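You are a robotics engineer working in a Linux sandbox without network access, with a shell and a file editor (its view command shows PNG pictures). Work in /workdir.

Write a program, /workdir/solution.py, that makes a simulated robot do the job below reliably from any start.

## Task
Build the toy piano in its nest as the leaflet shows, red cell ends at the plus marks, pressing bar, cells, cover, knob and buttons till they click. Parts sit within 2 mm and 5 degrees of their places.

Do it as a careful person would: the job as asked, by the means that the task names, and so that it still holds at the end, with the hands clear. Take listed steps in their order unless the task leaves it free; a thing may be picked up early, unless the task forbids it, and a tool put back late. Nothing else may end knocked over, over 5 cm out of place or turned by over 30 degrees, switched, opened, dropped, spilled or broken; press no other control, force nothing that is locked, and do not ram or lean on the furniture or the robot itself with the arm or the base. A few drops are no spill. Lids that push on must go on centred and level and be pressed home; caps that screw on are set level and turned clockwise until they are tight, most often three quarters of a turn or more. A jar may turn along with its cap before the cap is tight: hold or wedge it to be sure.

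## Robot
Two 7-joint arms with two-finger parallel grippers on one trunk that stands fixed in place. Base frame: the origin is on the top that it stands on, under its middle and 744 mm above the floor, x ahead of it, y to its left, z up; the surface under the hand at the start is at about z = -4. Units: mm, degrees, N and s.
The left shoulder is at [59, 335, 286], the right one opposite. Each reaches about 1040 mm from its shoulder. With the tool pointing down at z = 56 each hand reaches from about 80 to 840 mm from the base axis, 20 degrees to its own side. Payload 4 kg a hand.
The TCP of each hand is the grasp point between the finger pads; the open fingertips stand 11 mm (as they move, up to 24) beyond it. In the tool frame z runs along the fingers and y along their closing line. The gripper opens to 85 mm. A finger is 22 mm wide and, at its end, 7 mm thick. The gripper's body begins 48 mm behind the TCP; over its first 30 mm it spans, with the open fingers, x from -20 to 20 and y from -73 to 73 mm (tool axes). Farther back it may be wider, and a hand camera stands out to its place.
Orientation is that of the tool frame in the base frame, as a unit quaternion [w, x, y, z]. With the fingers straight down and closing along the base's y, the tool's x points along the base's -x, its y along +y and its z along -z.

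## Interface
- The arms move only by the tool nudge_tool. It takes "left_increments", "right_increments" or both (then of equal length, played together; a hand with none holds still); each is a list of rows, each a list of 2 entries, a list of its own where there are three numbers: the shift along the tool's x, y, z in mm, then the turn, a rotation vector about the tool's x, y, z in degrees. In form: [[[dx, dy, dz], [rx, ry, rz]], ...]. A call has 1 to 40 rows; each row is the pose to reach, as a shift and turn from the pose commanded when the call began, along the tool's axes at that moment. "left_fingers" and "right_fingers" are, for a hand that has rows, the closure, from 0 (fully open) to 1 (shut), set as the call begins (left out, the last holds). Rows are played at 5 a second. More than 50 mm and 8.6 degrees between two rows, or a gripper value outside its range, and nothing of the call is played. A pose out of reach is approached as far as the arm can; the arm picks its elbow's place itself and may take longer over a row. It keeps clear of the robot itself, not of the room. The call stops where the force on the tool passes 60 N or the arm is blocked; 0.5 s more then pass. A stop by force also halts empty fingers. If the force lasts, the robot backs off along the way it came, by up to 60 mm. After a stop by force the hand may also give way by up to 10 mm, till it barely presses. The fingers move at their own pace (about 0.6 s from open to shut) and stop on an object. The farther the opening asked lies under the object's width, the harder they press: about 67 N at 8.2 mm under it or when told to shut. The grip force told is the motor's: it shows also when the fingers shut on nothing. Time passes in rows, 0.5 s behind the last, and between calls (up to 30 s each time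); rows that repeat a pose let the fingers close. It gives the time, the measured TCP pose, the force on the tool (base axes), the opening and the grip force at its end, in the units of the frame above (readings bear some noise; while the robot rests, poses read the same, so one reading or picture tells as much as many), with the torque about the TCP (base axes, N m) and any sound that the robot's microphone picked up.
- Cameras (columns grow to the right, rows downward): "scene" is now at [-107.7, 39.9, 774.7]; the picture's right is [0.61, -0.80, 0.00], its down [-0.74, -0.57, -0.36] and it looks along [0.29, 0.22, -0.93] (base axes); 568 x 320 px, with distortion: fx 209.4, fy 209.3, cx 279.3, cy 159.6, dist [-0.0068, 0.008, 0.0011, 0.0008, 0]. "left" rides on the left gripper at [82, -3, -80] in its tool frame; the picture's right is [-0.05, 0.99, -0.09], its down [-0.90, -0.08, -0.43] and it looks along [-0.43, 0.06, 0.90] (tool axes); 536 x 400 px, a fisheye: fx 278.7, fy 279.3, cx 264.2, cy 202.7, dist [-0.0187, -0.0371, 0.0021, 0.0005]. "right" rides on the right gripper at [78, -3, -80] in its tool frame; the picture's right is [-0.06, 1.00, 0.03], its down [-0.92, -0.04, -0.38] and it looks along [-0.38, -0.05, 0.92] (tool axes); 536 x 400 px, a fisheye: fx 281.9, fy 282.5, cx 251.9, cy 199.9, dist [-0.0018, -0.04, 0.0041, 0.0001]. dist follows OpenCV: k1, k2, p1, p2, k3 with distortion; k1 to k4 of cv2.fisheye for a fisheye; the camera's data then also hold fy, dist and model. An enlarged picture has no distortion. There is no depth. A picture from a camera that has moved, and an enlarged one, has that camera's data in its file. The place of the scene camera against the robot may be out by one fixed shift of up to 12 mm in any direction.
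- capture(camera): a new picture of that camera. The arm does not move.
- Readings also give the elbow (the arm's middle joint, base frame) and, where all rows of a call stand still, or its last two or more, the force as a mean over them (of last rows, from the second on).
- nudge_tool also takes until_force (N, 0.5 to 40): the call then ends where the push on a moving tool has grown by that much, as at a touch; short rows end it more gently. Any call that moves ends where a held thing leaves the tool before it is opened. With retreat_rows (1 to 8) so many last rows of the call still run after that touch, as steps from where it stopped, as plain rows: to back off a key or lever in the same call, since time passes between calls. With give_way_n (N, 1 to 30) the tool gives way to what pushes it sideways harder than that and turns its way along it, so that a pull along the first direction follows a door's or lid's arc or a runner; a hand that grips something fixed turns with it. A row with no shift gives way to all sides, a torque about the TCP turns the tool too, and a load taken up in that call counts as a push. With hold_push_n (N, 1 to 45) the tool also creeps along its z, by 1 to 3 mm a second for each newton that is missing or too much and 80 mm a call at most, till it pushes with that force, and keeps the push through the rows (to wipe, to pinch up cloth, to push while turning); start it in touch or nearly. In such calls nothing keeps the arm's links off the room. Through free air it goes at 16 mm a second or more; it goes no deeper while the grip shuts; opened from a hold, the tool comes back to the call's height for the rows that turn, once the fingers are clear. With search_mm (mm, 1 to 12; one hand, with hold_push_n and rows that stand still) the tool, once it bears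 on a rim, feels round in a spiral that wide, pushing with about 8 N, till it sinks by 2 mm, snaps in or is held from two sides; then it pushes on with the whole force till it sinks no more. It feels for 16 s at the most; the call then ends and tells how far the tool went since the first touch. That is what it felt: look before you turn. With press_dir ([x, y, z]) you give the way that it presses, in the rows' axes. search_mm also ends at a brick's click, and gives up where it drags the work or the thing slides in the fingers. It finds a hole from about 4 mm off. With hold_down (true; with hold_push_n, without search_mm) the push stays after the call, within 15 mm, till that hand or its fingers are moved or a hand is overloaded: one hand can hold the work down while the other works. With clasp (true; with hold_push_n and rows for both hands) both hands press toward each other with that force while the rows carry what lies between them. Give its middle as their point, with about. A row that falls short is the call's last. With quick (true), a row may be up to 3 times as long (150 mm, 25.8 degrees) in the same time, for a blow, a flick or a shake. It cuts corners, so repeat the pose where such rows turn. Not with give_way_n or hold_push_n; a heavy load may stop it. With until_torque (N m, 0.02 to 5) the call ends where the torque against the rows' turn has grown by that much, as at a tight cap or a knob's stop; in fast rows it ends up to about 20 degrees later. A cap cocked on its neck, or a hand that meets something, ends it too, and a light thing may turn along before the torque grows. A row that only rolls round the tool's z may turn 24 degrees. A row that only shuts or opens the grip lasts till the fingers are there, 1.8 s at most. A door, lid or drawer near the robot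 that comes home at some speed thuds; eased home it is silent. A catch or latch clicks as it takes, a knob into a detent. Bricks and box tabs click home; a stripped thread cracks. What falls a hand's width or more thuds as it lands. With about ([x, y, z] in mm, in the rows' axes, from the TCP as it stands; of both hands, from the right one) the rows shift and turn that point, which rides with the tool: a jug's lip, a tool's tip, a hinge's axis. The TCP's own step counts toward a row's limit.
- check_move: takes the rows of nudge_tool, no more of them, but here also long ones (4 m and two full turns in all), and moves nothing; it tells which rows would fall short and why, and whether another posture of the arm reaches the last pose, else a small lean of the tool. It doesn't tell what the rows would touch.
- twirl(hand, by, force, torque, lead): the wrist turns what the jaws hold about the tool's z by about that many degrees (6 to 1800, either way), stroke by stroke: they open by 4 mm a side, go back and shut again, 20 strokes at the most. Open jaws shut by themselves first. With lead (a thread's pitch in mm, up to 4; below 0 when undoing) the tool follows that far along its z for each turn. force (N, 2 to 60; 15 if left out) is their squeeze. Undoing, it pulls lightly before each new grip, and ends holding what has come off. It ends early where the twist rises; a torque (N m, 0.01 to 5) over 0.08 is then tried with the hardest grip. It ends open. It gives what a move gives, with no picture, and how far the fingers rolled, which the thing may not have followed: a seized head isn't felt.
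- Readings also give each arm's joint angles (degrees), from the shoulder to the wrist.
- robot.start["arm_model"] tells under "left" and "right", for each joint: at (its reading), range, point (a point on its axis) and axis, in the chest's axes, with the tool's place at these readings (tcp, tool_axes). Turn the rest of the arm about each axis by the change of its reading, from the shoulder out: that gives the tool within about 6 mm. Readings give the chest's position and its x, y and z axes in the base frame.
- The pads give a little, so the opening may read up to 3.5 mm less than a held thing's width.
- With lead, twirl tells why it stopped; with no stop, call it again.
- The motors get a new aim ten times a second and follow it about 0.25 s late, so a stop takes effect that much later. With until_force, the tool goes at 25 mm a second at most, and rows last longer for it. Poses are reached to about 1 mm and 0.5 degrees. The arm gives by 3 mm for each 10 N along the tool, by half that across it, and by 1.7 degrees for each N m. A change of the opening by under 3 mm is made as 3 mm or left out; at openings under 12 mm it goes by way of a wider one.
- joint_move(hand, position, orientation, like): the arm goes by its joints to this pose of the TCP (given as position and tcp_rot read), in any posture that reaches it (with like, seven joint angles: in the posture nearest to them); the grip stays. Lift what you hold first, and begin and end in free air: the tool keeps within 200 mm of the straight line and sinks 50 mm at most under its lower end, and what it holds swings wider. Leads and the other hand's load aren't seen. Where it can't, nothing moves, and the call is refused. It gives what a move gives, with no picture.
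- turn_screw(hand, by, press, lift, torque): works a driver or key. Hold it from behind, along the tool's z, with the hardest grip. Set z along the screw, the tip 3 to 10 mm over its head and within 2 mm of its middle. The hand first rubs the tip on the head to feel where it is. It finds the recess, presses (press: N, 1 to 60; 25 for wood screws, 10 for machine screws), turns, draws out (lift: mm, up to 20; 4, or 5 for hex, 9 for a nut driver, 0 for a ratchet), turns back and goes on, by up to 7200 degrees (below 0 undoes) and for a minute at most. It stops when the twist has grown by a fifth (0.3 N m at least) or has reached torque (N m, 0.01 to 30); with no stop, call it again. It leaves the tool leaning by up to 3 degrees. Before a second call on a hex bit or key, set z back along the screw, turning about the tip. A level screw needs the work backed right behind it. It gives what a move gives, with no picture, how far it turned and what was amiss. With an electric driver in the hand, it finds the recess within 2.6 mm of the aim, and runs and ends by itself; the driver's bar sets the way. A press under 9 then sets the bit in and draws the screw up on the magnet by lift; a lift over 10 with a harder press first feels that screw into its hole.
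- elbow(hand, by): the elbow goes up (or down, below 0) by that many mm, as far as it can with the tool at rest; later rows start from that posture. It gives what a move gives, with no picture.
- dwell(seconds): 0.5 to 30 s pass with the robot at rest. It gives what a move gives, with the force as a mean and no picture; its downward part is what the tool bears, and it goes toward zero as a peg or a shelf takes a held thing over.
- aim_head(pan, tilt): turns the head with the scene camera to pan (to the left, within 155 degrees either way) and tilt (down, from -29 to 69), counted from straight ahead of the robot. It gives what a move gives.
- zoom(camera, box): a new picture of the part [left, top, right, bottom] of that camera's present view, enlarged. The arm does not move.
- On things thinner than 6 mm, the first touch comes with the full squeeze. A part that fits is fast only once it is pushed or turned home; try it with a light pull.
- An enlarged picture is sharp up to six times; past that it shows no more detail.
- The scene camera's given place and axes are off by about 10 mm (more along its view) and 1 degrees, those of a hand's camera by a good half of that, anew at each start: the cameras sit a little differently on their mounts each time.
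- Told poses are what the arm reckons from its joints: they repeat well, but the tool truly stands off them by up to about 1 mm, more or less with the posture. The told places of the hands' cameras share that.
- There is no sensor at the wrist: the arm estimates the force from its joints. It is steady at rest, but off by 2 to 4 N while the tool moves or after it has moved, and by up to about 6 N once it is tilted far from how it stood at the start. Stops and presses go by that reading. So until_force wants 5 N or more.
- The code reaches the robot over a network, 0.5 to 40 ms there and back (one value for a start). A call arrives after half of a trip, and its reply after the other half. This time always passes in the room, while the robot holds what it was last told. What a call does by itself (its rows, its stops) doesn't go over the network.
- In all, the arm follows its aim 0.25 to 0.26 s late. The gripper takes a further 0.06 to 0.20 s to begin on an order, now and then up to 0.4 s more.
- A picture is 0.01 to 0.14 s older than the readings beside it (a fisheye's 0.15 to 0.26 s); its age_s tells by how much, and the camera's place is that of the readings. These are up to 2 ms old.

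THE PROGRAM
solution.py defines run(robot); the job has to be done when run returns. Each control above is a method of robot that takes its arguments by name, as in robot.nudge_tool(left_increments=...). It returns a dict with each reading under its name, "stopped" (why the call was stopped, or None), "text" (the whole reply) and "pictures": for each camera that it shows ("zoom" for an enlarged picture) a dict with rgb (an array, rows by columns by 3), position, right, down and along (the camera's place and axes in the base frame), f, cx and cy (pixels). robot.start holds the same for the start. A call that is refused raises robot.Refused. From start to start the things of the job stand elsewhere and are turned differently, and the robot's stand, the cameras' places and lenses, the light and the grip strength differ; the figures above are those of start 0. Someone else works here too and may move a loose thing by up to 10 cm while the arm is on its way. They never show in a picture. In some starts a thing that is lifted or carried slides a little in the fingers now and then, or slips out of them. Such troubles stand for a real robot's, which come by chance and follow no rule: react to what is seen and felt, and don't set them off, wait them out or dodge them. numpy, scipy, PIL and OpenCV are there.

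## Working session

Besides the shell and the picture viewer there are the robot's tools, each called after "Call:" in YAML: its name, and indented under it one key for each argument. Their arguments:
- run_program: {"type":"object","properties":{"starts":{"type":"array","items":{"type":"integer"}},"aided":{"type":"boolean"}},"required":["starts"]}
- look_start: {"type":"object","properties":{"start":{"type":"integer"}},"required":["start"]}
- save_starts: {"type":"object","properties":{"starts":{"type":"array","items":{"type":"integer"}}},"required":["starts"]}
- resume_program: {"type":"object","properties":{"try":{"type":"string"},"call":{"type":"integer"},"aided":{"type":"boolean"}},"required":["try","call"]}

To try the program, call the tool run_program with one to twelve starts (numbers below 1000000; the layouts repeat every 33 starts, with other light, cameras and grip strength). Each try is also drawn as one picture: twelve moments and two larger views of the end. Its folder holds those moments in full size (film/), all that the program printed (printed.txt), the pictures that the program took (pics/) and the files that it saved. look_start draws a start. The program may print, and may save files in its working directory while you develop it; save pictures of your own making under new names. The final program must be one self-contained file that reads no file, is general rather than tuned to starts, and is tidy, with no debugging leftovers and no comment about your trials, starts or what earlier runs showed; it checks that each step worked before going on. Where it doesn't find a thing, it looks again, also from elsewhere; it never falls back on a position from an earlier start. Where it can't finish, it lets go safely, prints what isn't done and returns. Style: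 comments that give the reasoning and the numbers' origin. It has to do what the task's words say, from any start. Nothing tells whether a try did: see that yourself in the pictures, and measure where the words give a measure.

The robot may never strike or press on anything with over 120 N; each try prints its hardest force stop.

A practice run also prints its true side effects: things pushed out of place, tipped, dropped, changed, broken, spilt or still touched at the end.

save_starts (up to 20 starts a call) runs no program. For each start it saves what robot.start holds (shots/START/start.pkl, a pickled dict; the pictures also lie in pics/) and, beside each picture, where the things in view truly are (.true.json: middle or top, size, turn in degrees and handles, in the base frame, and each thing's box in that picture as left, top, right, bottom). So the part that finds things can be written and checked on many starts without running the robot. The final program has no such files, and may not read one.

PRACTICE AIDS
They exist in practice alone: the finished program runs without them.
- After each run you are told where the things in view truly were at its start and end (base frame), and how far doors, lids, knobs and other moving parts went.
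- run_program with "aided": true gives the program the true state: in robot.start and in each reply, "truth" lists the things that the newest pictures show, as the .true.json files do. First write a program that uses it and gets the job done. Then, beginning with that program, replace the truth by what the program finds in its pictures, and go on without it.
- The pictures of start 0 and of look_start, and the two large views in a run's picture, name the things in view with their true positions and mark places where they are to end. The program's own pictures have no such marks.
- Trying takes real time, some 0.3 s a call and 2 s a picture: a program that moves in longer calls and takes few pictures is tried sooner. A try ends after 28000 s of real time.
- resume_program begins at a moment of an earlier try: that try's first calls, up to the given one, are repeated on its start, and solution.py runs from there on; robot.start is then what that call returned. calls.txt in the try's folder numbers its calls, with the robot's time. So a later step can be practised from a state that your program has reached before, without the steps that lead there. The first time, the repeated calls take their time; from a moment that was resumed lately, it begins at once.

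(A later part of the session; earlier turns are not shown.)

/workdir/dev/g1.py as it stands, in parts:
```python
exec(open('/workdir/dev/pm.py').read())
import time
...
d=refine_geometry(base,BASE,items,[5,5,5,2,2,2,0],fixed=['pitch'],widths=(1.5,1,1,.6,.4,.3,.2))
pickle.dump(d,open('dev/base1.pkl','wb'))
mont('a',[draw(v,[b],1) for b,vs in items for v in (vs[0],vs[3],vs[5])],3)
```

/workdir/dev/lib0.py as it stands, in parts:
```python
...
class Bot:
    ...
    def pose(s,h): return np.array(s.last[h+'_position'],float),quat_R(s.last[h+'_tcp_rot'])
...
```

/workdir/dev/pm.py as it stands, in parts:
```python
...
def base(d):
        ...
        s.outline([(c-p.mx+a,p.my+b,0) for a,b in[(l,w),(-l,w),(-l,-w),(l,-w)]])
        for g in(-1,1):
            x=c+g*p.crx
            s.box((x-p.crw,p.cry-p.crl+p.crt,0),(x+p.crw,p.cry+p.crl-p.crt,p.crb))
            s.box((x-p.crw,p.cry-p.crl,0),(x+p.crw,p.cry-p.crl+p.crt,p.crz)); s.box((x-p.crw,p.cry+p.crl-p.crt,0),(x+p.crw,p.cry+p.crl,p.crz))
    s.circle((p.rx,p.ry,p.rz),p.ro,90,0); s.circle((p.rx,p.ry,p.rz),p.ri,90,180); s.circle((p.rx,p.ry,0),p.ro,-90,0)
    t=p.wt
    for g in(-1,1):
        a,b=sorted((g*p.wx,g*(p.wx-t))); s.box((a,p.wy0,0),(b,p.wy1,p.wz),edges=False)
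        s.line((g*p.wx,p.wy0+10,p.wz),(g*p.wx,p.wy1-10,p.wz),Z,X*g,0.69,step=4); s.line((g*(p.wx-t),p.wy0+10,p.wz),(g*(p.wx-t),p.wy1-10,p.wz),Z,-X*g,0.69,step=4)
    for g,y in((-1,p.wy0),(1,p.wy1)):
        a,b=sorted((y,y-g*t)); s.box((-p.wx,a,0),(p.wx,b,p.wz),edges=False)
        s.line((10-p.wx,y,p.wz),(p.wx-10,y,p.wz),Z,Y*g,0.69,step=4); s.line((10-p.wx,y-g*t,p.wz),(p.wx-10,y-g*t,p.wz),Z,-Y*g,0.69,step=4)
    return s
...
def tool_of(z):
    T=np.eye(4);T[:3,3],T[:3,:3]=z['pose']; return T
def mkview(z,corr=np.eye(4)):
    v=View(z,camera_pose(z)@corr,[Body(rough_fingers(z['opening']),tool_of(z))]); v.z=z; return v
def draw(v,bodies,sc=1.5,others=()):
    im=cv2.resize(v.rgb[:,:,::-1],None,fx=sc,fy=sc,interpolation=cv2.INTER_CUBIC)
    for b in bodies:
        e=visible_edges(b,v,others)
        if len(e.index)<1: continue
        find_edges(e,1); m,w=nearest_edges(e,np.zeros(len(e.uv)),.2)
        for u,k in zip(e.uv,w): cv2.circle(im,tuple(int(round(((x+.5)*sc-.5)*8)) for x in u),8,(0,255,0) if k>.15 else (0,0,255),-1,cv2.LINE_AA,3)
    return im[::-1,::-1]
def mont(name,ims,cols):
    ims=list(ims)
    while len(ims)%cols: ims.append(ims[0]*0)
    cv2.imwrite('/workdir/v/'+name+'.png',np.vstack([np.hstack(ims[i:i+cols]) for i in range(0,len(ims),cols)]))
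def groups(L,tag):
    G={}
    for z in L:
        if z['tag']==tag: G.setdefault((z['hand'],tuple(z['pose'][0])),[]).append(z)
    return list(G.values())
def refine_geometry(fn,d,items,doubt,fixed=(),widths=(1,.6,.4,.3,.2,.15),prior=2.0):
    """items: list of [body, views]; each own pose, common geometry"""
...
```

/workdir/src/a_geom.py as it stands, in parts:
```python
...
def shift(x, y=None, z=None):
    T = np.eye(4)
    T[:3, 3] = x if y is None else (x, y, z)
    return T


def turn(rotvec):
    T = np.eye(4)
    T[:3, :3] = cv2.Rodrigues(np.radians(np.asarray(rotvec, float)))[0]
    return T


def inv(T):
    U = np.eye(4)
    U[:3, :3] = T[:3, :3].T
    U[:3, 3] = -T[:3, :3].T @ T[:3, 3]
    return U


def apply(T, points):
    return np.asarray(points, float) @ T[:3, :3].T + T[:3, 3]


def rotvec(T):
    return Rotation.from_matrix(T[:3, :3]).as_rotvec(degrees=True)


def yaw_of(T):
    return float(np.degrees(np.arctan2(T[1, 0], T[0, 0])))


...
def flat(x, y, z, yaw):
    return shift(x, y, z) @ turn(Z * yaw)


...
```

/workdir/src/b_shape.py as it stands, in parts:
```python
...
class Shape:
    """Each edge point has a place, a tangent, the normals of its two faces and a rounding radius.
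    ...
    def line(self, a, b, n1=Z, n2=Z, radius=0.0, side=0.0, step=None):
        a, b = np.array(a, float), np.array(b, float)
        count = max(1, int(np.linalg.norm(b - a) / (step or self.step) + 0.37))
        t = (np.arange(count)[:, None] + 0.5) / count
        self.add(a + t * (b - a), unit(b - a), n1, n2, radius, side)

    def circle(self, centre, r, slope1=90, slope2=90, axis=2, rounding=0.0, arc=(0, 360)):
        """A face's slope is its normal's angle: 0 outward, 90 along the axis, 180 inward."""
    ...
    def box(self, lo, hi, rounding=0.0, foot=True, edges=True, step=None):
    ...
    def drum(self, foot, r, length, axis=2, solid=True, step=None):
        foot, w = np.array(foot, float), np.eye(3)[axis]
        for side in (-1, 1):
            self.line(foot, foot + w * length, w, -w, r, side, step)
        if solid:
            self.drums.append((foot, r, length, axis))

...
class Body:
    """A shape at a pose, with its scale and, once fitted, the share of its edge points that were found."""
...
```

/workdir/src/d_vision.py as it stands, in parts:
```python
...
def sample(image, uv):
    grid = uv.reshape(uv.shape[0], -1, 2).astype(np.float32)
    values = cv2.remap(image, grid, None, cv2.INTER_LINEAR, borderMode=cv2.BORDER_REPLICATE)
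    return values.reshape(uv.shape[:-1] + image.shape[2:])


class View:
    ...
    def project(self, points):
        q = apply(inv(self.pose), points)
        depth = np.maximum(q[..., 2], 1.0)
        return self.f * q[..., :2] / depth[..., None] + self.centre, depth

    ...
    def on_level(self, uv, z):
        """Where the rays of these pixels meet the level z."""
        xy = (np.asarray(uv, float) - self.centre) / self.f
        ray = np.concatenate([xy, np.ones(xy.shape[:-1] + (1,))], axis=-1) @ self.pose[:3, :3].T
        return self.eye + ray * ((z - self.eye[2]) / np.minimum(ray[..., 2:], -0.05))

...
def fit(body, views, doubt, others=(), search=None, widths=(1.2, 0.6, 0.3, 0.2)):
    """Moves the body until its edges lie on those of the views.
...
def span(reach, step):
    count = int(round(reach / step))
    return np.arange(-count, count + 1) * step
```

View /workdir/v/a.png

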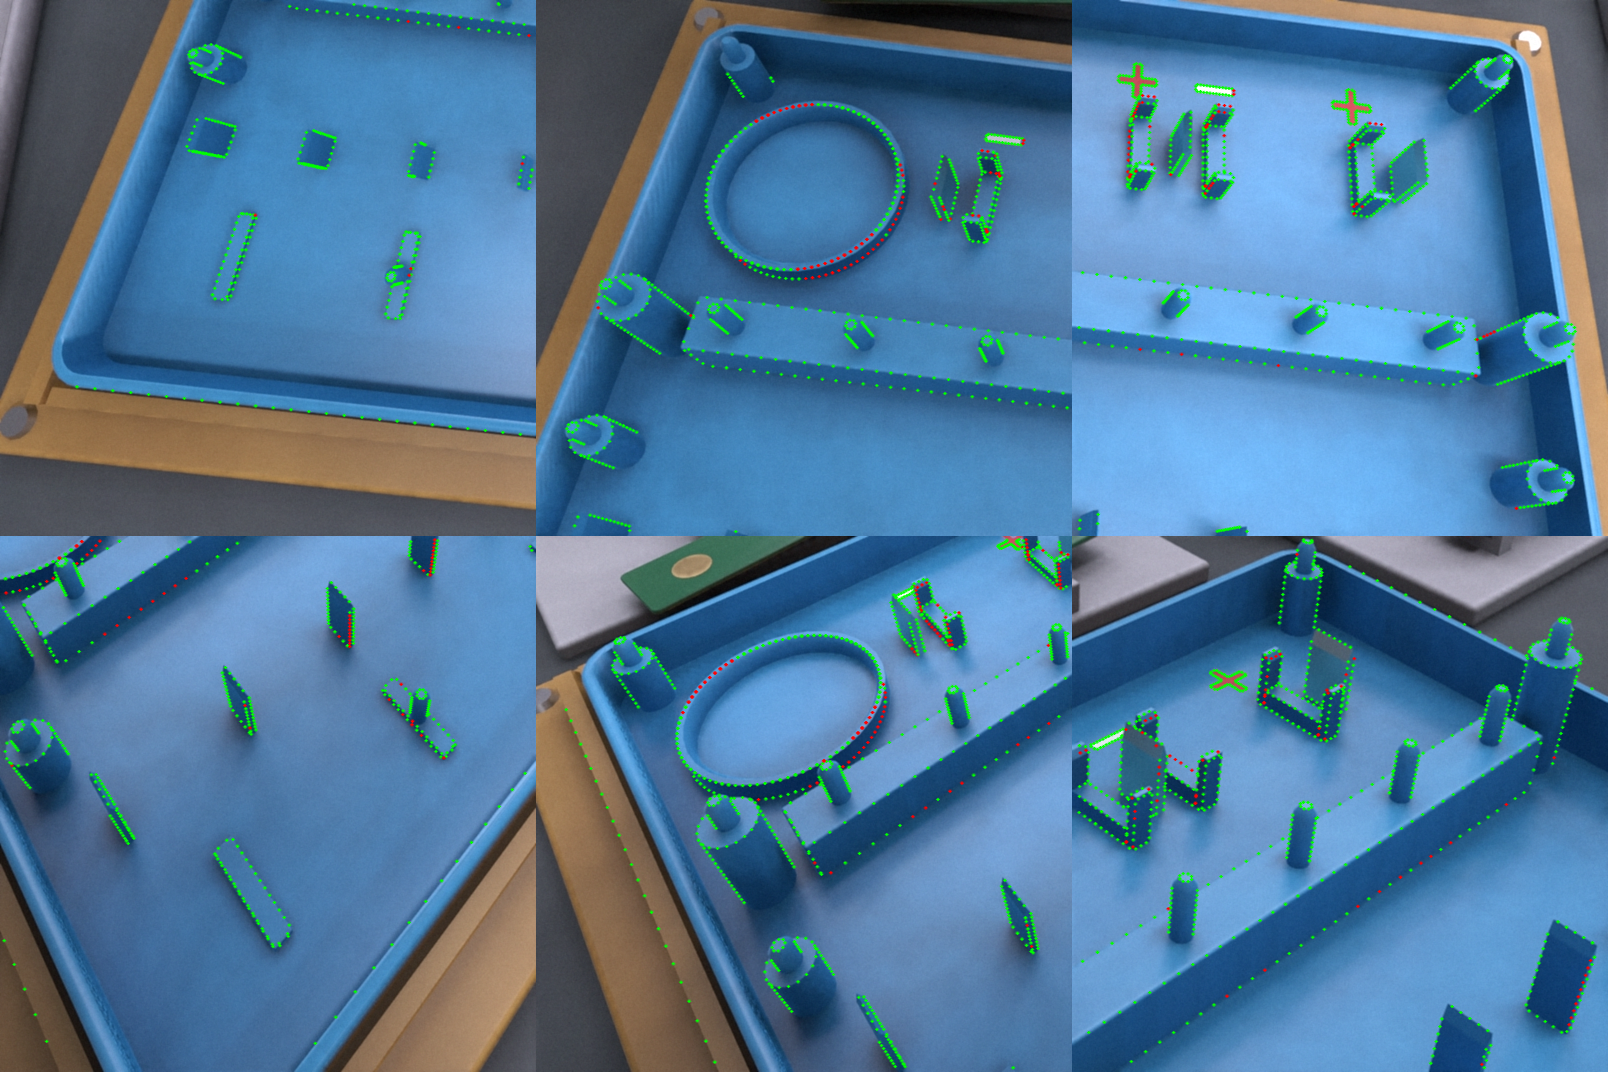

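```bash
cd /workdir && cat > dev/g2.py <<'E'
exec(open('/workdir/dev/pm.py').read())
import time
d=pickle.load(open('dev/base1.pkl','rb')); d.update(ri=20.3,ro=22.3,rz=6,wx=125,wy0=-96,wy1=73.5,wz=18,wt=2.5); sh=base(d); items=[]
for run in ('008_start34','008_start67'):
    L=pickle.load(open(f'runs/{run}/log.pkl','rb')); 
    if run=='008_start34':
        v=mkview(L[0]); r=v.rgb.astype(int); hsv=cv2.cvtColor(v.rgb,cv2.COLOR_RGB2HSV); m=((hsv[...,0]>88)&(hsv[...,0]<112)&(hsv[...,1]>80)).astype(np.uint8)
        n,l,st,_=cv2.connectedComponentsWithStats(m); y,x=np.nonzero(l==1+np.argmax(st[1:,4])); P=v.on_level(np.c_[x,y],22)
        (cx,cy),wh,a=cv2.minAreaRect(P[:,:2].astype(np.float32)); a=(a+45)%90-45; print(cx,cy,wh,a); T=flat(cx,cy,5,a-90)@shift(0,11,0)
    for g in groups(L,'base'):
        vs=[mkview(z) for z in g]; t=time.time()
        b=fit(Body(sh,T,1),vs[:1],[5,5,5,1,1,2,0],search=[span(12,1),span(12,1),span(12,3),0,0,span(2,1),0])
        b=fit(b,vs,[5,5,5,1,1,2,0]); print(g[0]['hand'],round(b.score,2),b.count,b.pose[:3,3],rotvec(turn(Z*90)@b.pose),round(time.time()-t,2)); items.append([b,vs])
        for v in vs: v.run=run
d=refine_geometry(base,d,items,[5,5,5,2,2,2,0],fixed=['pitch'],widths=(1,.7,.5,.3,.2))
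pickle.dump((d,[(b.pose,vs[0].pose,tool_of(vs[0].z),vs[0].z['hand'],vs[0].run) for b,vs in items]),open('dev/base2.pkl','wb'))
mont('a',[draw(items[i][1][j],[items[i][0]],1) for i,j in ((1,1),(2,2),(5,2))],3)
E
time python3 dev/g2.py
```

```text
299.2261962890625 -45.40650939941406 (184.09573364257812, 271.10931396484375) 0.7563740015029907
left 0.88 4454 [308.79 -47.87  18.07] [ 0.02 -0.13  1.21] 0.33
left 0.87 3597 [320.67 -54.58  18.1 ] [-0.15 -0.18  1.18] 0.28
left 0.22 4302 [320.9  -33.9   12.66] [-0.94  0.23  0.34] 0.29
left 0.35 4163 [310.43 -57.61   8.72] [0.76 0.7  1.22] 0.27
left 0.9 3206 [307.58 -59.48  19.46] [-0.13 -0.05  1.18] 0.27
left 0.87 4530 [321.63 -50.88  15.79] [-0.1  -0.16  1.18] 0.27
left 0.84 4606 [305.34 -46.82  13.01] [ 0.03 -0.25  1.18] 0.27
right 0.89 4586 [309.61 -56.05   6.39] [-0.41  0.07  0.08] 0.3
right 0.88 4109 [311.65 -57.17   6.27] [-0.42 -0.22  0.06] 0.28
right 0.85 4313 [312.53 -56.33   5.96] [-0.22 -0.32  0.05] 0.3
right 0.87 4306 [313.06 -55.74   6.39] [-0.19 -0.02 -0.  ] 0.29
right 0.9 3551 [311.25 -53.97   6.45] [-0.42 -0.07  0.03] 0.27
right 0.86 5203 [311.93 -55.75   5.94] [-0.57 -0.16  0.18] 0.3
left 0.9 4090 [315.97 -57.28   7.52] [0.35 0.52 1.13] 0.26
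left 0.89 3855 [309.5  -59.58   7.22] [ 0.51 -0.55  1.11] 0.26
left 0.86 4282 [307.19 -55.79   6.32] [-0.05 -0.85  1.13] 0.28
left 0.88 4605 [309.02 -52.68   5.41] [-0.57 -0.62  0.94] 0.29
left 0.91 3116 [312.2  -51.48   4.98] [-0.71 -0.09  0.93] 0.26
left 0.89 4707 [309.72 -59.2    9.24] [ 0.52 -0.48  1.37] 0.28
left 0.87 4481 [315.89 -57.1    9.29] [0.24 0.39 1.45] 0.29
right 0.89 4258 [305.1  -51.69  21.37] [0.47 0.96 1.09] 0.29
right 0.49 3869 [310.88 -58.71  15.01] [0.85 1.26 1.23] 0.28
right 0.49 4246 [316.99 -57.61  15.69] [ 0.66 -0.26  1.26] 0.29
right 0.89 3332 [319.59 -53.2   20.59] [ 0.66 -0.85  1.07] 0.27
right 0.32 4658 [313.13 -52.    -4.17] [ 0.33  0.77 -0.18] 0.31
inl 0.7962583873535767
{'pitch': 27.5, 'kr': 1.93, 'ktip': 0.96, 'ktop': 24.63, 'railx': 105.99, 'raily0': -5.73, 'raily1': 5.83, 'railz': 12.6, 'bx': 113.93, 'by': 0.02, 'br': 4.96, 'bz': 25.11, 'btop': 32.48, 'bpr': 1.94, 'cx': 115.9, 'cy0': -25.54, 'cy1': 64.78, 'cr': 3.98, 'cz': 14.59, 'ctop': 21.69, 'cpr': 1.95, 'px': 54.96, 'py': -70.71, 'ptop': 12.49, 'pr': 1.96, 'ribx': 98.17, 'ribl': 9.75, 'ribw': 1.83, 'ribz': 2.07, 'fy': -44.2, 'fl': 3.96, 'fw': 0.58, 'fz': 19.37, 'c0': 17.68, 'cp': 53.03, 'my': 58.96, 'mx': 16.87, 'ml': 4.77, 'mw': 1.02, 'crx': 17.67, 'crw': 2.0, 'cry': 40.24, 'crl': 9.46, 'crt': 2.03, 'crz': 11.88, 'crb': 3.71, 'plw': 1.01, 'pll': 4.94, 'plz': 15.8, 'rx': -94.27, 'ry': 38.26, 'ro': 22.37, 'ri': 20.93, 'rz': 5.92, 'wx': 124.64, 'wy0': -95.26, 'wy1': 73.71, 'wz': 17.52, 'wt': 2.67}
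real	0m36.129s
user	0m53.193s
sys	0m0.539s
```

View /workdir/v/a.png

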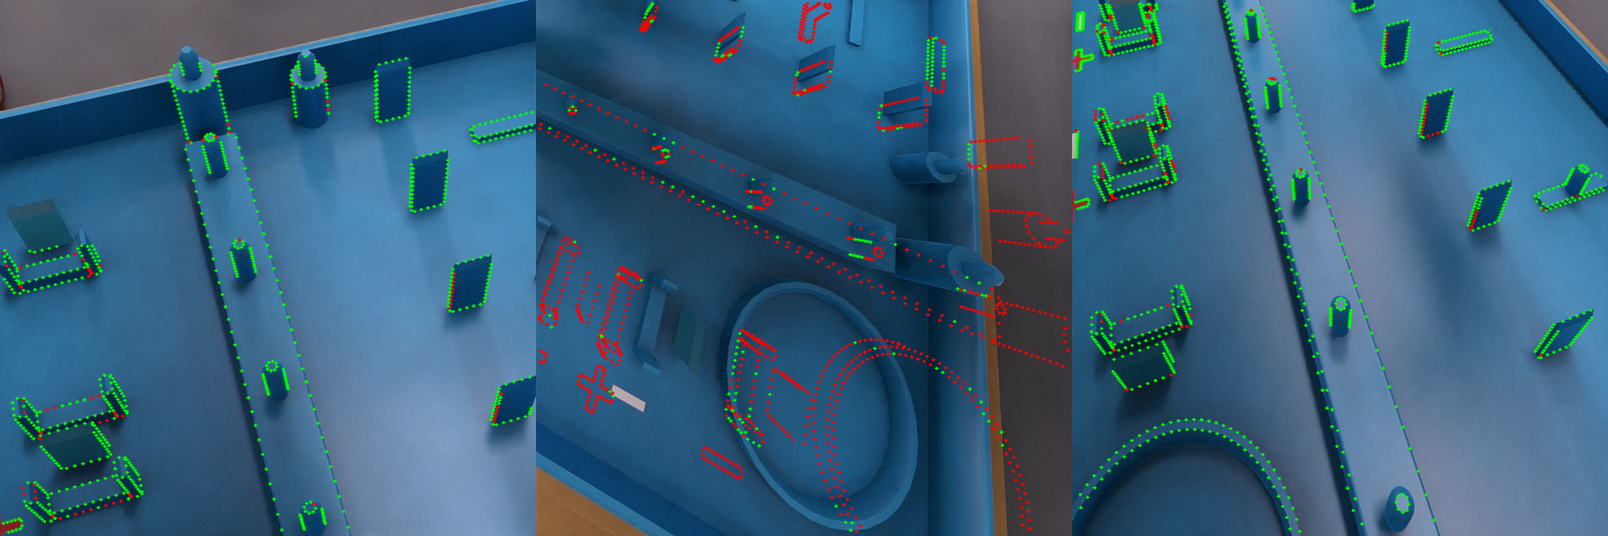

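```bash
cd /workdir && sed -i 's/(b,p.wy1,p.wz),edges=False)/(b,p.wy1,p.wz),0.8,edges=False)/; s/(p.wx,b,p.wz),edges=False)/(p.wx,b,p.wz),0.8,edges=False)/' dev/pm.py && cat >> dev/pm.py <<'E'
from scipy.optimize import least_squares
def se(x): return shift(x[:3])@turn(x[3:6])
def handeye(obs,verbose=True):
    # obs: (body pose by told cam, told cam)
    def res(x):
        C=se(x[:6]);B=obs[0][0]@se(x[6:12]); r=[]
        for P,cam in obs:
            rel=inv(cam)@P; rel[:3,3]*=1+x[12]
            E=inv(B)@cam@C@rel; r+=[*E[:3,3]/.3,*rotvec(E)/.07]
        return np.r_[r,x[:3]/10,x[3:6]/1,x[12]/.02]
    o=least_squares(res,np.zeros(13)); r=o.fun[:-7].reshape(-1,6)*[.3,.3,.3,.07,.07,.07]
    B=obs[0][0]@se(o.x[6:12])
    if verbose: print('corr',o.x[:6],'ds %.4f'%o.x[12],'base',B[:3,3],rotvec(turn(Z*90)@B),'rms',r.std(0),'max',np.abs(r).max(0))
    return se(o.x[:6]),B
E
cat > dev/g3.py <<'E'
exec(open('/workdir/dev/pm.py').read())
d,O=pickle.load(open('dev/base2.pkl','rb')); d.update(wx=125,wy0=-96,wy1=74,wz=18,wt=2.5); sh=base(d); items=[]
bad={2,3,21,22,24}; O=[o for i,o in enumerate(O) if i not in bad]
for run in ('008_start34','008_start67'):
    L=pickle.load(open(f'runs/{run}/log.pkl','rb'))
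    for h in('left','right'):
        C,B=handeye([o[:2] for o in O if o[3]==h and o[4]==run],False)
        for g in groups(L,'base'):
            if g[0]['hand']!=h: continue
            vs=[mkview(z) for z in g]; cam=vs[0].pose
            b=fit(Body(sh,cam@inv(cam@C)@B,1),vs,[5,5,5,1,1,2,0],search=[span(4,1),span(4,1),span(4,1),0,0,0,0]); items.append([b,vs]); vs[0].run=run; print(round(b.score,2),end=' ')
d=refine_geometry(base,d,items,[5,5,5,2,2,2,0],fixed=['pitch'],widths=(1,.7,.5,.3,.2))
pickle.dump(d,open('dev/base3.pkl','wb')); CC={}
for run in ('008_start34','008_start67'):
    for h in('left','right'):
        CC[run,h]=handeye([(b.pose,vs[0].pose) for b,vs in items if vs[0].run==run and vs[0].z['hand']==h])[0]
        v=[vs[0] for b,vs in items if vs[0].run==run and vs[0].z['hand']==h][0]; M=inv(tool_of(v.z))@v.pose; print('  told',M[:3,3],M[:3,2],'true',(M@CC[run,h])[:3,3])
pickle.dump(CC,open('dev/cc.pkl','wb'))
mont('a',[draw(items[i][1][j],[items[i][0]],1) for i,j in ((1,1),(2,2),(14,0))],3)
E
time python3 dev/g3.py
```

```text
0.86 0.88 0.86 0.85 0.9 0.86 0.84 0.88 0.87 0.83 0.87 0.92 0.86 0.87 0.89 0.87 0.87 0.89 0.89 0.84 0.87 0.88 0.88 0.87 0.87 inl 0.8879221745756104
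{'pitch': 27.5, 'kr': 1.93, 'ktip': 0.96, 'ktop': 24.63, 'railx': 106.0, 'raily0': -5.7, 'raily1': 5.84, 'railz': 12.6, 'bx': 113.93, 'by': 0.01, 'br': 4.96, 'bz': 25.13, 'btop': 32.49, 'bpr': 1.94, 'cx': 115.9, 'cy0': -25.53, 'cy1': 64.81, 'cr': 3.98, 'cz': 14.59, 'ctop': 21.67, 'cpr': 1.94, 'px': 54.96, 'py': -70.71, 'ptop': 12.42, 'pr': 1.96, 'ribx': 98.15, 'ribl': 9.77, 'ribw': 1.83, 'ribz': 2.03, 'fy': -44.2, 'fl': 3.96, 'fw': 0.58, 'fz': 19.34, 'c0': 17.68, 'cp': 53.03, 'my': 58.98, 'mx': 16.87, 'ml': 4.77, 'mw': 1.02, 'crx': 17.67, 'crw': 2.0, 'cry': 40.25, 'crl': 9.47, 'crt': 2.03, 'crz': 11.9, 'crb': 3.74, 'plw': 1.0, 'pll': 4.94, 'plz': 15.81, 'rx': -94.28, 'ry': 38.28, 'ro': 22.38, 'ri': 20.93, 'rz': 5.94, 'wx': 124.82, 'wy0': -96.84, 'wy1': 73.27, 'wz': 15.95, 'wt': 1.71}
corr [-7.88 -0.07  7.47  0.11 -0.11  0.25] ds 0.0167 base [312.22 -56.2    8.35] [ 0.06 -0.1   0.94] rms [0.18 0.09 0.14 0.03 0.03 0.01] max [0.33 0.11 0.24 0.07 0.05 0.01]
  told [ 81.65   5.64 -75.85] [-0.47 -0.04  0.88] true [ 78.8   -2.49 -69.25]
corr [-0.32  2.14 -2.97 -0.19  0.18 -0.57] ds 0.0056 base [311.28 -55.84   9.11] [-0.14 -0.05  0.66] rms [0.25 0.23 0.12 0.04 0.05 0.02] max [0.55 0.41 0.24 0.09 0.08 0.05]
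  told [ 82.48  -1.99 -74.73] [-0.49 -0.05  0.87] true [ 82.07  -1.93 -78.38]
corr [ 4.24 -1.46 -5.29  0.34 -0.62 -0.12] ds 0.0164 base [312.39 -55.73   7.6 ] [ 0.09 -0.12  0.93] rms [0.07 0.11 0.12 0.04 0.03 0.01] max [0.13 0.19 0.18 0.06 0.04 0.02]
  told [ 82.44  -6.16 -74.9 ] [-0.46 -0.04  0.89] true [ 86.35  -1.83 -78.66]
corr [-0.5   3.37 13.24  0.53 -0.94 -0.26] ds 0.0136 base [312.09 -55.45   7.41] [ 0.09 -0.03  1.  ] rms [0.09 0.16 0.07 0.01 0.02 0.01] max [0.16 0.32 0.09 0.01 0.03 0.02]
  told [ 83.84   3.52 -78.71] [-0.37 -0.01  0.93] true [ 75.84   3.06 -67.63]
real	0m34.535s
user	0m52.080s
sys	0m0.384s
```

View /workdir/v/a.png

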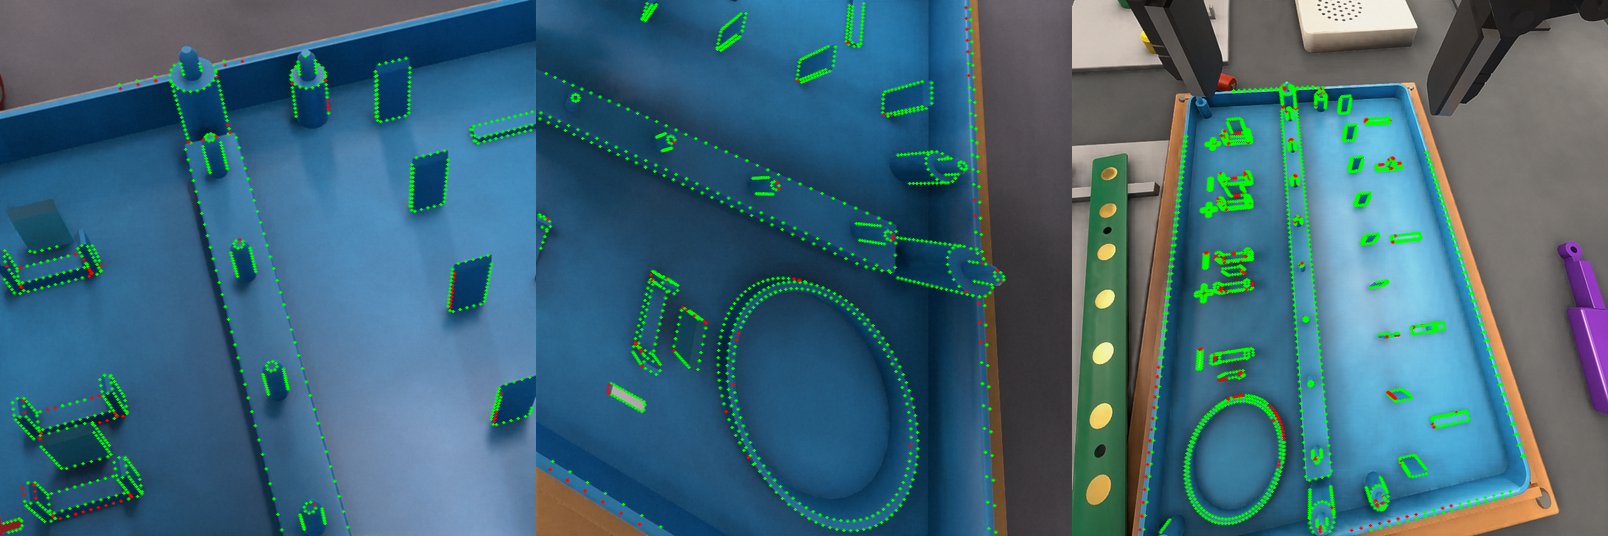

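```bash
cd /workdir
cat > dev/g4.py <<'E'
exec(open('/workdir/dev/pm.py').read())
d=pickle.load(open('dev/base3.pkl','rb')); d={k:v*28/27.5 for k,v in d.items()}; pickle.dump(d,open('dev/base4.pkl','wb')); sh=base(d)
print({k:round(float(v),2) for k,v in d.items()})
CC=pickle.load(open('dev/cc.pkl','rb')); B=flat(312.2,-55.8,7.5,-89.05)
def handeye(obs):
    def res(x):
        C=se(x[:6]);B1=B@se(x[6:12]); r=[]
        for P,cam in obs:
            E=inv(B1)@cam@C@inv(cam)@P; r+=[*E[:3,3]/.3,*rotvec(E)/.07]
        return np.r_[r]
    o=least_squares(res,np.zeros(12)); print('corr',o.x[:6],'base',(B@se(o.x[6:]))[:3,3]); return se(o.x[:6])
F=dict(x=11,y0=0,y1=1.2,y2=7.5,tip=11,len=37.5)
def tipz(o): return np.sqrt(57.49**2-(o/2-5.6)**2)-44
def fing(d,o):
    p=NS(**d); s=Shape(0.8); z=p.tip+tipz(o)
    for g in(-1,1):
        a,b=sorted((g*(o/2+p.y0),g*(o/2+p.y2))); s.box((-p.x,a,z-p.len),(p.x,b,z))
        s.line((p.x,g*(o/2+p.y1),z-p.len),(p.x,g*(o/2+p.y1),z),X,X)
        a,b=sorted((g*(o/2+1.5),g*(o/2+16))); s.box((-18,a,z-80),(18,b,z-39),edges=False)
    return s
for run in ('008_start34','008_start67'):
    L=pickle.load(open(f'runs/{run}/log.pkl','rb'))
    for h in('left','right'):
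        C=CC[run,h]; obs=[]
        for g in groups(L,'base'):
            if g[0]['hand']!=h: continue
            vs=[mkview(z) for z in g]; cam=vs[0].pose
            b=fit(Body(sh,cam@inv(cam@C)@B,1),vs,[5,5,5,1,1,2,0],search=[span(4,1),span(4,1),span(4,1),0,0,0,0]); obs.append((b.pose,cam))
        C=CC[run,h]=handeye(obs); ims=[]
        for z in L:
            if z['tag']=='fing' and z['hand']==h:
                v=mkview(z,C); v.blockers=[]; o=z['opening']
                b=fit(Body(fing(F,o),tool_of(z)),[v],[3,3,3,0,0,0,0],search=[span(2,.5),span(2,.5),span(3,.5),0,0,0,0])
                if o>20:
                    it=[[b,[v]]]; refine_geometry(lambda d:fing(d,o),F,it,[1,1,1,0,0,0,0],fixed=['tip','y0'],widths=(.6,.4,.3,.2,.1)); b=it[0][0]
                b2=fit(b,[v],[3,3,3,1,1,1,0],widths=(.3,.2,.1))
                print('   ',o,round(b.score,2),(inv(tool_of(z))@b.pose)[:3,3],rotvec(inv(tool_of(z))@b2.pose)); ims.append(draw(v,[b],1))
pickle.dump(CC,open('dev/cc.pkl','wb'))
mont('a',ims[:3],3)
E
time python3 dev/g4.py | grep -v inl
```

```text
{'pitch': 28.0, 'kr': 1.96, 'ktip': 0.98, 'ktop': 25.07, 'railx': 107.93, 'raily0': -5.81, 'raily1': 5.95, 'railz': 12.83, 'bx': 116.0, 'by': 0.01, 'br': 5.05, 'bz': 25.59, 'btop': 33.08, 'bpr': 1.98, 'cx': 118.01, 'cy0': -26.0, 'cy1': 65.99, 'cr': 4.06, 'cz': 14.86, 'ctop': 22.06, 'cpr': 1.98, 'px': 55.96, 'py': -72.0, 'ptop': 12.65, 'pr': 1.99, 'ribx': 99.93, 'ribl': 9.95, 'ribw': 1.87, 'ribz': 2.07, 'fy': -45.0, 'fl': 4.03, 'fw': 0.59, 'fz': 19.69, 'c0': 18.0, 'cp': 54.0, 'my': 60.06, 'mx': 17.18, 'ml': 4.86, 'mw': 1.04, 'crx': 18.0, 'crw': 2.04, 'cry': 40.98, 'crl': 9.64, 'crt': 2.07, 'crz': 12.11, 'crb': 3.81, 'plw': 1.02, 'pll': 5.03, 'plz': 16.1, 'rx': -95.99, 'ry': 38.98, 'ro': 22.79, 'ri': 21.32, 'rz': 6.05,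 'wx': 127.09, 'wy0': -98.6, 'wy1': 74.6, 'wz': 16.24, 'wt': 1.74}
corr [-7.89  0.    7.23  0.11 -0.11  0.25] base [312.24 -56.18   8.33]
{'x': 10.89, 'y0': 0.0, 'y1': 1.59, 'y2': 6.67, 'tip': 11.0, 'len': 37.29}
    85.3 0.74 [0.18 0.19 0.36] [-0.03  0.11  0.04]
{'x': 10.88, 'y0': 0.0, 'y1': 1.58, 'y2': 6.61, 'tip': 11.0, 'len': 37.2}
    51.2 0.65 [ 0.32  0.18 -0.02] [-0.06  0.1   0.01]
{'x': 10.91, 'y0': 0.0, 'y1': 1.58, 'y2': 6.6, 'tip': 11.0, 'len': 37.23}
    34.3 0.76 [0.32 0.23 0.13] [-0.06  0.09 -0.01]
    17.2 0.6 [-2.29  0.22  0.16] [-0.14  0.09 -0.1 ]
    8.8 0.79 [-4.2   0.35  2.86] [ 0.1  -0.5   1.09]
    0.0 0.58 [-7.91 -0.59  7.76] [-0.12  0.07  0.46]
corr [-0.34  2.79 -5.42 -0.2   0.18 -0.59] base [311.38 -55.69   9.26]
{'x': 10.91, 'y0': 0.0, 'y1': 1.58, 'y2': 6.65, 'tip': 11.0, 'len': 37.32}
    85.3 0.67 [ 0.09 -0.63 -1.41] [0.15 0.02 0.29]
{'x': 10.93, 'y0': 0.0, 'y1': 1.56, 'y2': 6.61, 'tip': 11.0, 'len': 37.43}
    51.2 0.79 [ 0.37 -0.47 -1.26] [0.15 0.06 0.28]
{'x': 10.91, 'y0': 0.0, 'y1': 1.56, 'y2': 6.58, 'tip': 11.0, 'len': 37.3}
    34.1 0.77 [ 0.66 -0.41 -1.67] [0.11 0.07 0.22]
    17.2 0.8 [ 1.09 -0.42 -1.7 ] [0.11 0.25 0.23]
    8.3 0.64 [-0.17 -0.41 -4.02] [ 0.21 -0.32  0.23]
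    0.0 0.57 [-8.66  0.9   7.68] [ 0.06 -0.02  1.05]
corr [ 4.23 -1.36 -5.58  0.35 -0.61 -0.13] base [312.43 -55.72   7.58]
{'x': 10.9, 'y0': 0.0, 'y1': 1.58, 'y2': 6.61, 'tip': 11.0, 'len': 37.19}
    85.2 0.75 [ 0.46 -0.13  0.21] [ 0.21 -0.04  0.05]
{'x': 10.91, 'y0': 0.0, 'y1': 1.57, 'y2': 6.59, 'tip': 11.0, 'len': 37.23}
    51.2 0.77 [ 0.57 -0.13  0.09] [ 0.15 -0.01 -0.06]
{'x': 10.95, 'y0': 0.0, 'y1': 1.58, 'y2': 6.61, 'tip': 11.0, 'len': 37.39}
    34.5 0.77 [ 0.12 -0.16  0.44] [ 0.13  0.   -0.06]
    17.2 0.68 [ 1.53 -0.09 -3.94] [-0.02 -0.57 -0.08]
    9.2 0.64 [-2.02 -0.1   0.09] [ 0.11 -0.47 -0.05]
    0.0 0.58 [-8.52 -1.    8.36] [-0.01  0.89 -0.51]
corr [-0.5   3.6  12.49  0.53 -0.94 -0.25] base [312.22 -55.44   7.39]
{'x': 10.93, 'y0': 0.0, 'y1': 1.56, 'y2': 6.64, 'tip': 11.0, 'len': 37.29}
    85.2 0.67 [-0.04 -0.1   0.23] [ 0.05 -0.02  0.03]
{'x': 10.91, 'y0': 0.0, 'y1': 1.57, 'y2': 6.61, 'tip': 11.0, 'len': 37.26}
    51.2 0.75 [ 0.   -0.16  0.07] [ 0.04 -0.04  0.01]
{'x': 10.89, 'y0': 0.0, 'y1': 1.55, 'y2': 6.56, 'tip': 11.0, 'len': 37.05}
    34.0 0.79 [ 0.42 -0.05 -0.44] [ 0.03 -0.05 -0.06]
    17.2 0.61 [-0.59 -0.1  -0.87] [ 0.03  0.03 -0.02]
    8.5 0.74 [-3.36 -0.16  1.24] [-0.2  0.7 -0.4]
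    0.0 0.58 [-8.37  0.63  8.09] [0.02 0.03 0.39]
real	0m7.564s
user	0m7.305s
sys	0m0.359s
```

View /workdir/v/a.png

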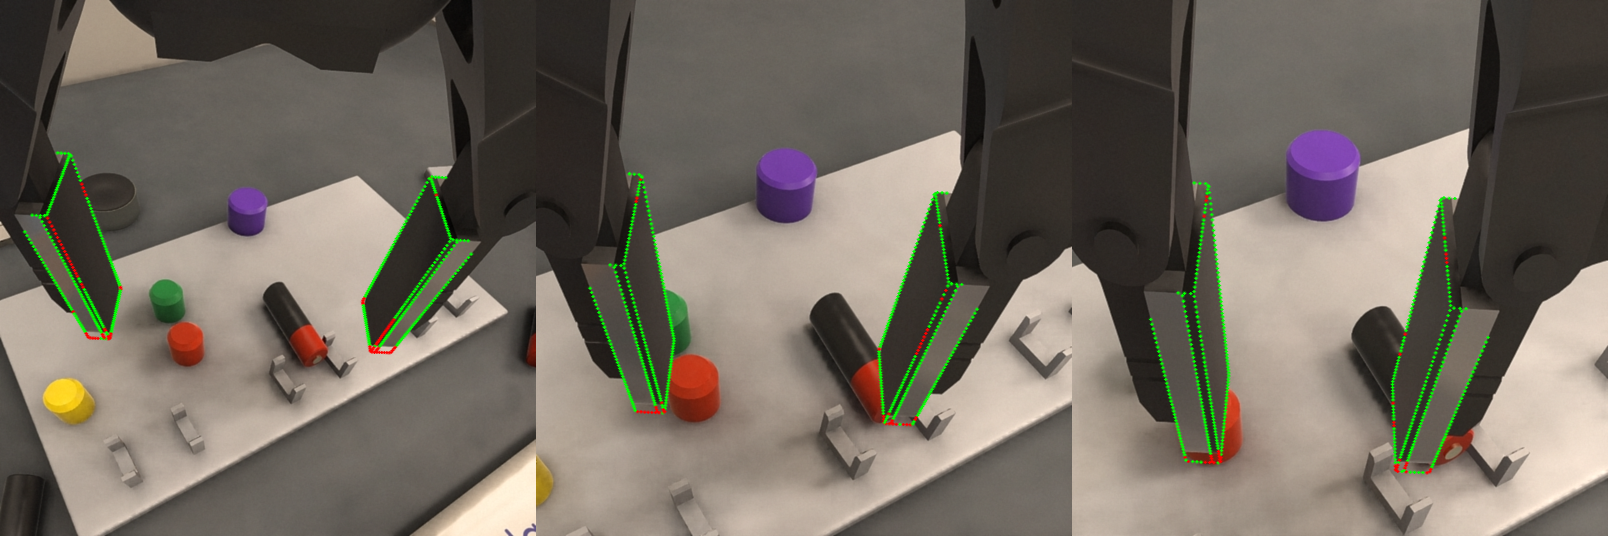

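```bash
cd /workdir && cat >> dev/pm.py <<'E'
KEY=dict(w=13,y0=-96,y1=-40,h=14,r=1.5,sw=4,sy=-8,sh=10,sr=.5,ro=5.5,ri=2.3,rh=6,nw=3)
def key(d):
    p=NS(**d); s=Shape(1.0)
    s.box((-p.w,p.y0,0),(p.w,p.y1,p.h),p.r,step=1.5); s.box((-p.sw,p.y1-2,0),(p.sw,p.sy,p.sh),p.sr); s.box((-p.nw,p.sy-1,0),(p.nw,-3,p.rh))
    s.step=.6; s.drum((0,0,0),p.ro,p.rh); s.circle((0,0,p.rh),p.ro,90,0,arc=(-55,235)); s.circle((0,0,0),p.ro,-90,0,arc=(-55,235)); s.circle((0,0,p.rh),p.ri,90,180)
    return s
BOARD=dict(l=113,w=11,h=1.6,pr=5,hr=2.3,hx=56,pitch=28)
def board(d):
    p=NS(**d); s=Shape(1.0); s.box((-p.l,-p.w,0),(p.l,p.w,p.h),step=3)
    for i in range(8): s.circle(((i-3.5)*p.pitch,0,p.h),p.pr)
    for g in(-1,1): s.circle((g*p.hx,0,p.h),p.hr,90,180)
    return s
BAR=dict(l=122,w=7,h=8,r=1,hr=2.3,hx=116)
def bar(d):
    p=NS(**d); s=Shape(.7); s.box((-p.l,-p.w,0),(p.l,p.w,p.h),p.r,step=2)
    for g in(-1,1): s.circle((g*p.hx,0,p.h),p.hr,90,180)
    return s
STRIP=dict(l=110,w=8,h=2,r0=5.5,r1=4.5,top=8.8,hr=2.3,hx=56,a=6,b=0,c=0)
def strip(d):
    p=NS(**d); s=Shape(1.0); zf=lambda x:p.a*(x/100)**2+p.b*(x/100)**4+p.c*abs(x/100)**3
    xs=np.linspace(-p.l,p.l,9)
    for a,b in zip(xs,xs[1:]):
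        for g in(-1,1): s.line((a,g*p.w,zf(a)+p.h),(b,g*p.w,zf(b)+p.h),Z,Y*g,step=3); s.line((a,g*p.w,zf(a)),(b,g*p.w,zf(b)),-Z,Y*g,step=3)
    for i in range(8):
        x=(i-3.5)*28; s.circle((x,0,zf(x)+p.top),p.r1,90,0); s.drums.append((np.array([x,0,zf(x)]),p.r1,p.top,2)); s.circle((x,0,zf(x)+p.h),p.r0,-90,5)
    for g in(-1,1): s.circle((g*p.hx,0,p.h+zf(p.hx)),p.hr,90,180); s.line((g*p.l,-p.w,zf(p.l)+p.h),(g*p.l,p.w,zf(p.l)+p.h),Z,X*g)
    return s
CAP=dict(r=8,h=14,rt=6.5,hs=12)
def cap(d):
    p=NS(**d); s=Shape(.8); s.drum((0,0,0),p.r,p.hs); s.circle((0,0,0),p.r,-90,0); s.circle((0,0,p.hs),p.r,45,0); s.circle((0,0,p.h),p.rt,45,90); return s
SPK=dict(r=19.7,h=12.3,rb=19.7)
def spk(d):
    p=NS(**d); s=Shape(1); s.drum((0,0,0),p.r,p.h); s.circle((0,0,0),p.rb,-90,0); s.circle((0,0,p.h),p.r,90,0); return s
CELL=dict(r=7.1,x0=-25.2,x1=24.3,xb=8.5)
def cell(d):
    p=NS(**d); s=Shape(.8); s.drum((p.x0,0,0),p.r,p.x1-p.x0,axis=0); s.circle((p.x0,0,0),p.r,-90,0,axis=0,rounding=.4); s.circle((p.x1,0,0),p.r,90,0,axis=0,rounding=.4); s.circle((p.xb,0,0),p.r,0,0,axis=0); return s
def top(v,T,w,h,res):
    x,y=np.meshgrid(np.arange(-w,w,res),np.arange(h,-h,-res)); P=apply(T,np.dstack([x,y,0*x])); im=sample(v.rgb,v.project(P)[0])[:,:,::-1].copy()
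    for k in range(-int(w)//10*10,int(w),10):
        for j in range(-int(h)//10*10,int(h),10): cv2.circle(im,(int((k+w)/res),int((h-j)/res)),2 if k%50==0 and j%50==0 else 0,(0,0,255),-1)
    return im
def load(run,tag):
    L=pickle.load(open(f'/workdir/runs/{run}/log.pkl','rb')); CC=pickle.load(open('/workdir/dev/cc.pkl','rb'))
    return [mkview(z,CC[run,z['hand']]) for z in L if z['tag']==tag]
E
cat > dev/g5.py <<'E'
exec(open('/workdir/dev/pm.py').read())
R=['008_start67','008_start34']; ims=[]; out={}
def do(name,fn,d,tag,T,fixed,runs=R,show=(0,),doubt=[3,3,3,.5,.5,2,0]):
    items=[]
    for r in runs:
        vs=load(r,tag); b=max((fit(Body(fn(d),t),vs,[3,3,3,0,0,2,0],search=[span(3,.75),span(3,.75),span(2,1),0,0,span(1,.5),0]) for t in T),key=lambda b:b.score); items.append([b,vs])
    print(name); out[name]=refine_geometry(fn,d,items,doubt,fixed=fixed,widths=(1.2,.8,.5,.3,.2,.15)); print([(b.pose[:3,3],round(yaw_of(b.pose),1)) for b,_ in items])
    for i in show: ims.append(draw(items[0][1][i],[items[0][0]],.8))
do('key',key,KEY,'key',[flat(406,323,1,139+a)@shift(0,45.25,0) for a in(0,180)],['h'],show=(1,3))
do('board',board,BOARD,'rack',[flat(422,-24,11,100)],['h'],show=())
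do('bar',bar,BAR,'rack',[flat(521,-46,11,85)],['h'],show=(7,))
do('strip',strip,STRIP,'rack',[flat(473,-27,7,-89)],['top','c'],show=(4,7))
do('spk',spk,SPK,'spk',[flat(573,-325,-3,0)],[],runs=R[:1])
do('cell',cell,CELL,'cell',[flat(423,-379,10,176+a) for a in(0,180)],['x0'],runs=R[:1],doubt=[3,3,3,0,10,2,0])
vs=load(R[0],'small'); v=vs[3]; hsv=cv2.cvtColor(v.rgb,cv2.COLOR_RGB2HSV)
for n,h,d in(('knob',133,dict(r=12,h=16,rt=10.5,hs=14.5)),('button',68,CAP)):
    m=((abs(hsv[...,0].astype(int)-h)<9)&(hsv[...,1]>100)).astype(np.uint8); k,l,st,c=cv2.connectedComponentsWithStats(m); P=v.on_level(c[1:],9); P=P[st[1:,4]>100]; p=P[np.argmin(np.linalg.norm(P[:,:2]-[460,-360],axis=1))]
    do(n,cap,d,'small',[flat(p[0],p[1],1,0)],[],runs=R[:1],show=(4,) if n=='knob' else ())
pickle.dump(out,open('dev/parts.pkl','wb'))
mont('a',ims,4)
vs=load(R[0],'cover'); mont('b',[top(vs[i],flat(248,-384,26,-86),140,65,.33) for i in (0,9)],2)
E
time python3 dev/g5.py
```

```text
key
inl 0.8366407822835777
{'w': 12.88, 'y0': -94.97, 'y1': -38.99, 'h': 14.0, 'r': 2.04, 'sw': 4.06, 'sy': -8.97, 'sh': 13.7, 'sr': 0.43, 'ro': 5.94, 'ri': 2.36, 'rh': 8.04, 'nw': 3.11}
[(array([377.25, 289.36,   0.51]), 138.5), (array([377.59, 289.45,   1.11]), 138.3)]
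board
inl 0.950558413853683
{'l': 112.73, 'w': 10.95, 'h': 1.6, 'pr': 5.02, 'hr': 2.28, 'hx': 55.99, 'pitch': 28.03}
[(array([422.57, -24.48,  10.76]), 100.2), (array([422.5 , -24.81,  11.13]), 100.2)]
bar
inl 0.8768536428110896
{'l': 122.32, 'w': 7.0, 'h': 8.0, 'r': 1.21, 'hr': 2.18, 'hx': 116.23}
[(array([521.36, -46.  ,  10.6 ]), 84.7), (array([521.72, -46.46,  10.73]), 84.7)]
strip
inl 0.7678112376055821
{'l': 109.85, 'w': 8.11, 'h': 2.86, 'r0': 6.22, 'r1': 4.74, 'top': 8.8, 'hr': 2.37, 'hx': 56.05, 'a': 14.35, 'b': -3.94, 'c': 0.0}
[(array([472.94, -27.49,   2.16]), -89.5), (array([472.92, -27.83,   2.41]), -89.5)]
spk
inl 0.9949748743718593
{'r': 19.77, 'h': 11.99, 'rb': 19.78}
[(array([ 572.67, -325.18,   -2.93]), -0.0)]
cell
inl 0.9472049689440993
{'r': 7.13, 'x0': -25.2, 'x1': 23.99, 'xb': 7.89}
[(array([ 422.66, -378.8 ,    9.91]), 176.3)]
knob
inl 0.8163913595933926
{'r': 12.43, 'h': 15.21, 'rt': 11.08, 'hs': 13.38}
[(array([ 514.6 , -400.03,    3.01]), -0.0)]
button
inl 0.8605313092979127
{'r': 8.91, 'h': 15.71, 'rt': 6.78, 'hs': 12.85}
[(array([ 467.26, -323.65,    3.33]), -0.0)]
real	0m6.948s
user	0m6.654s
sys	0m0.460s
```

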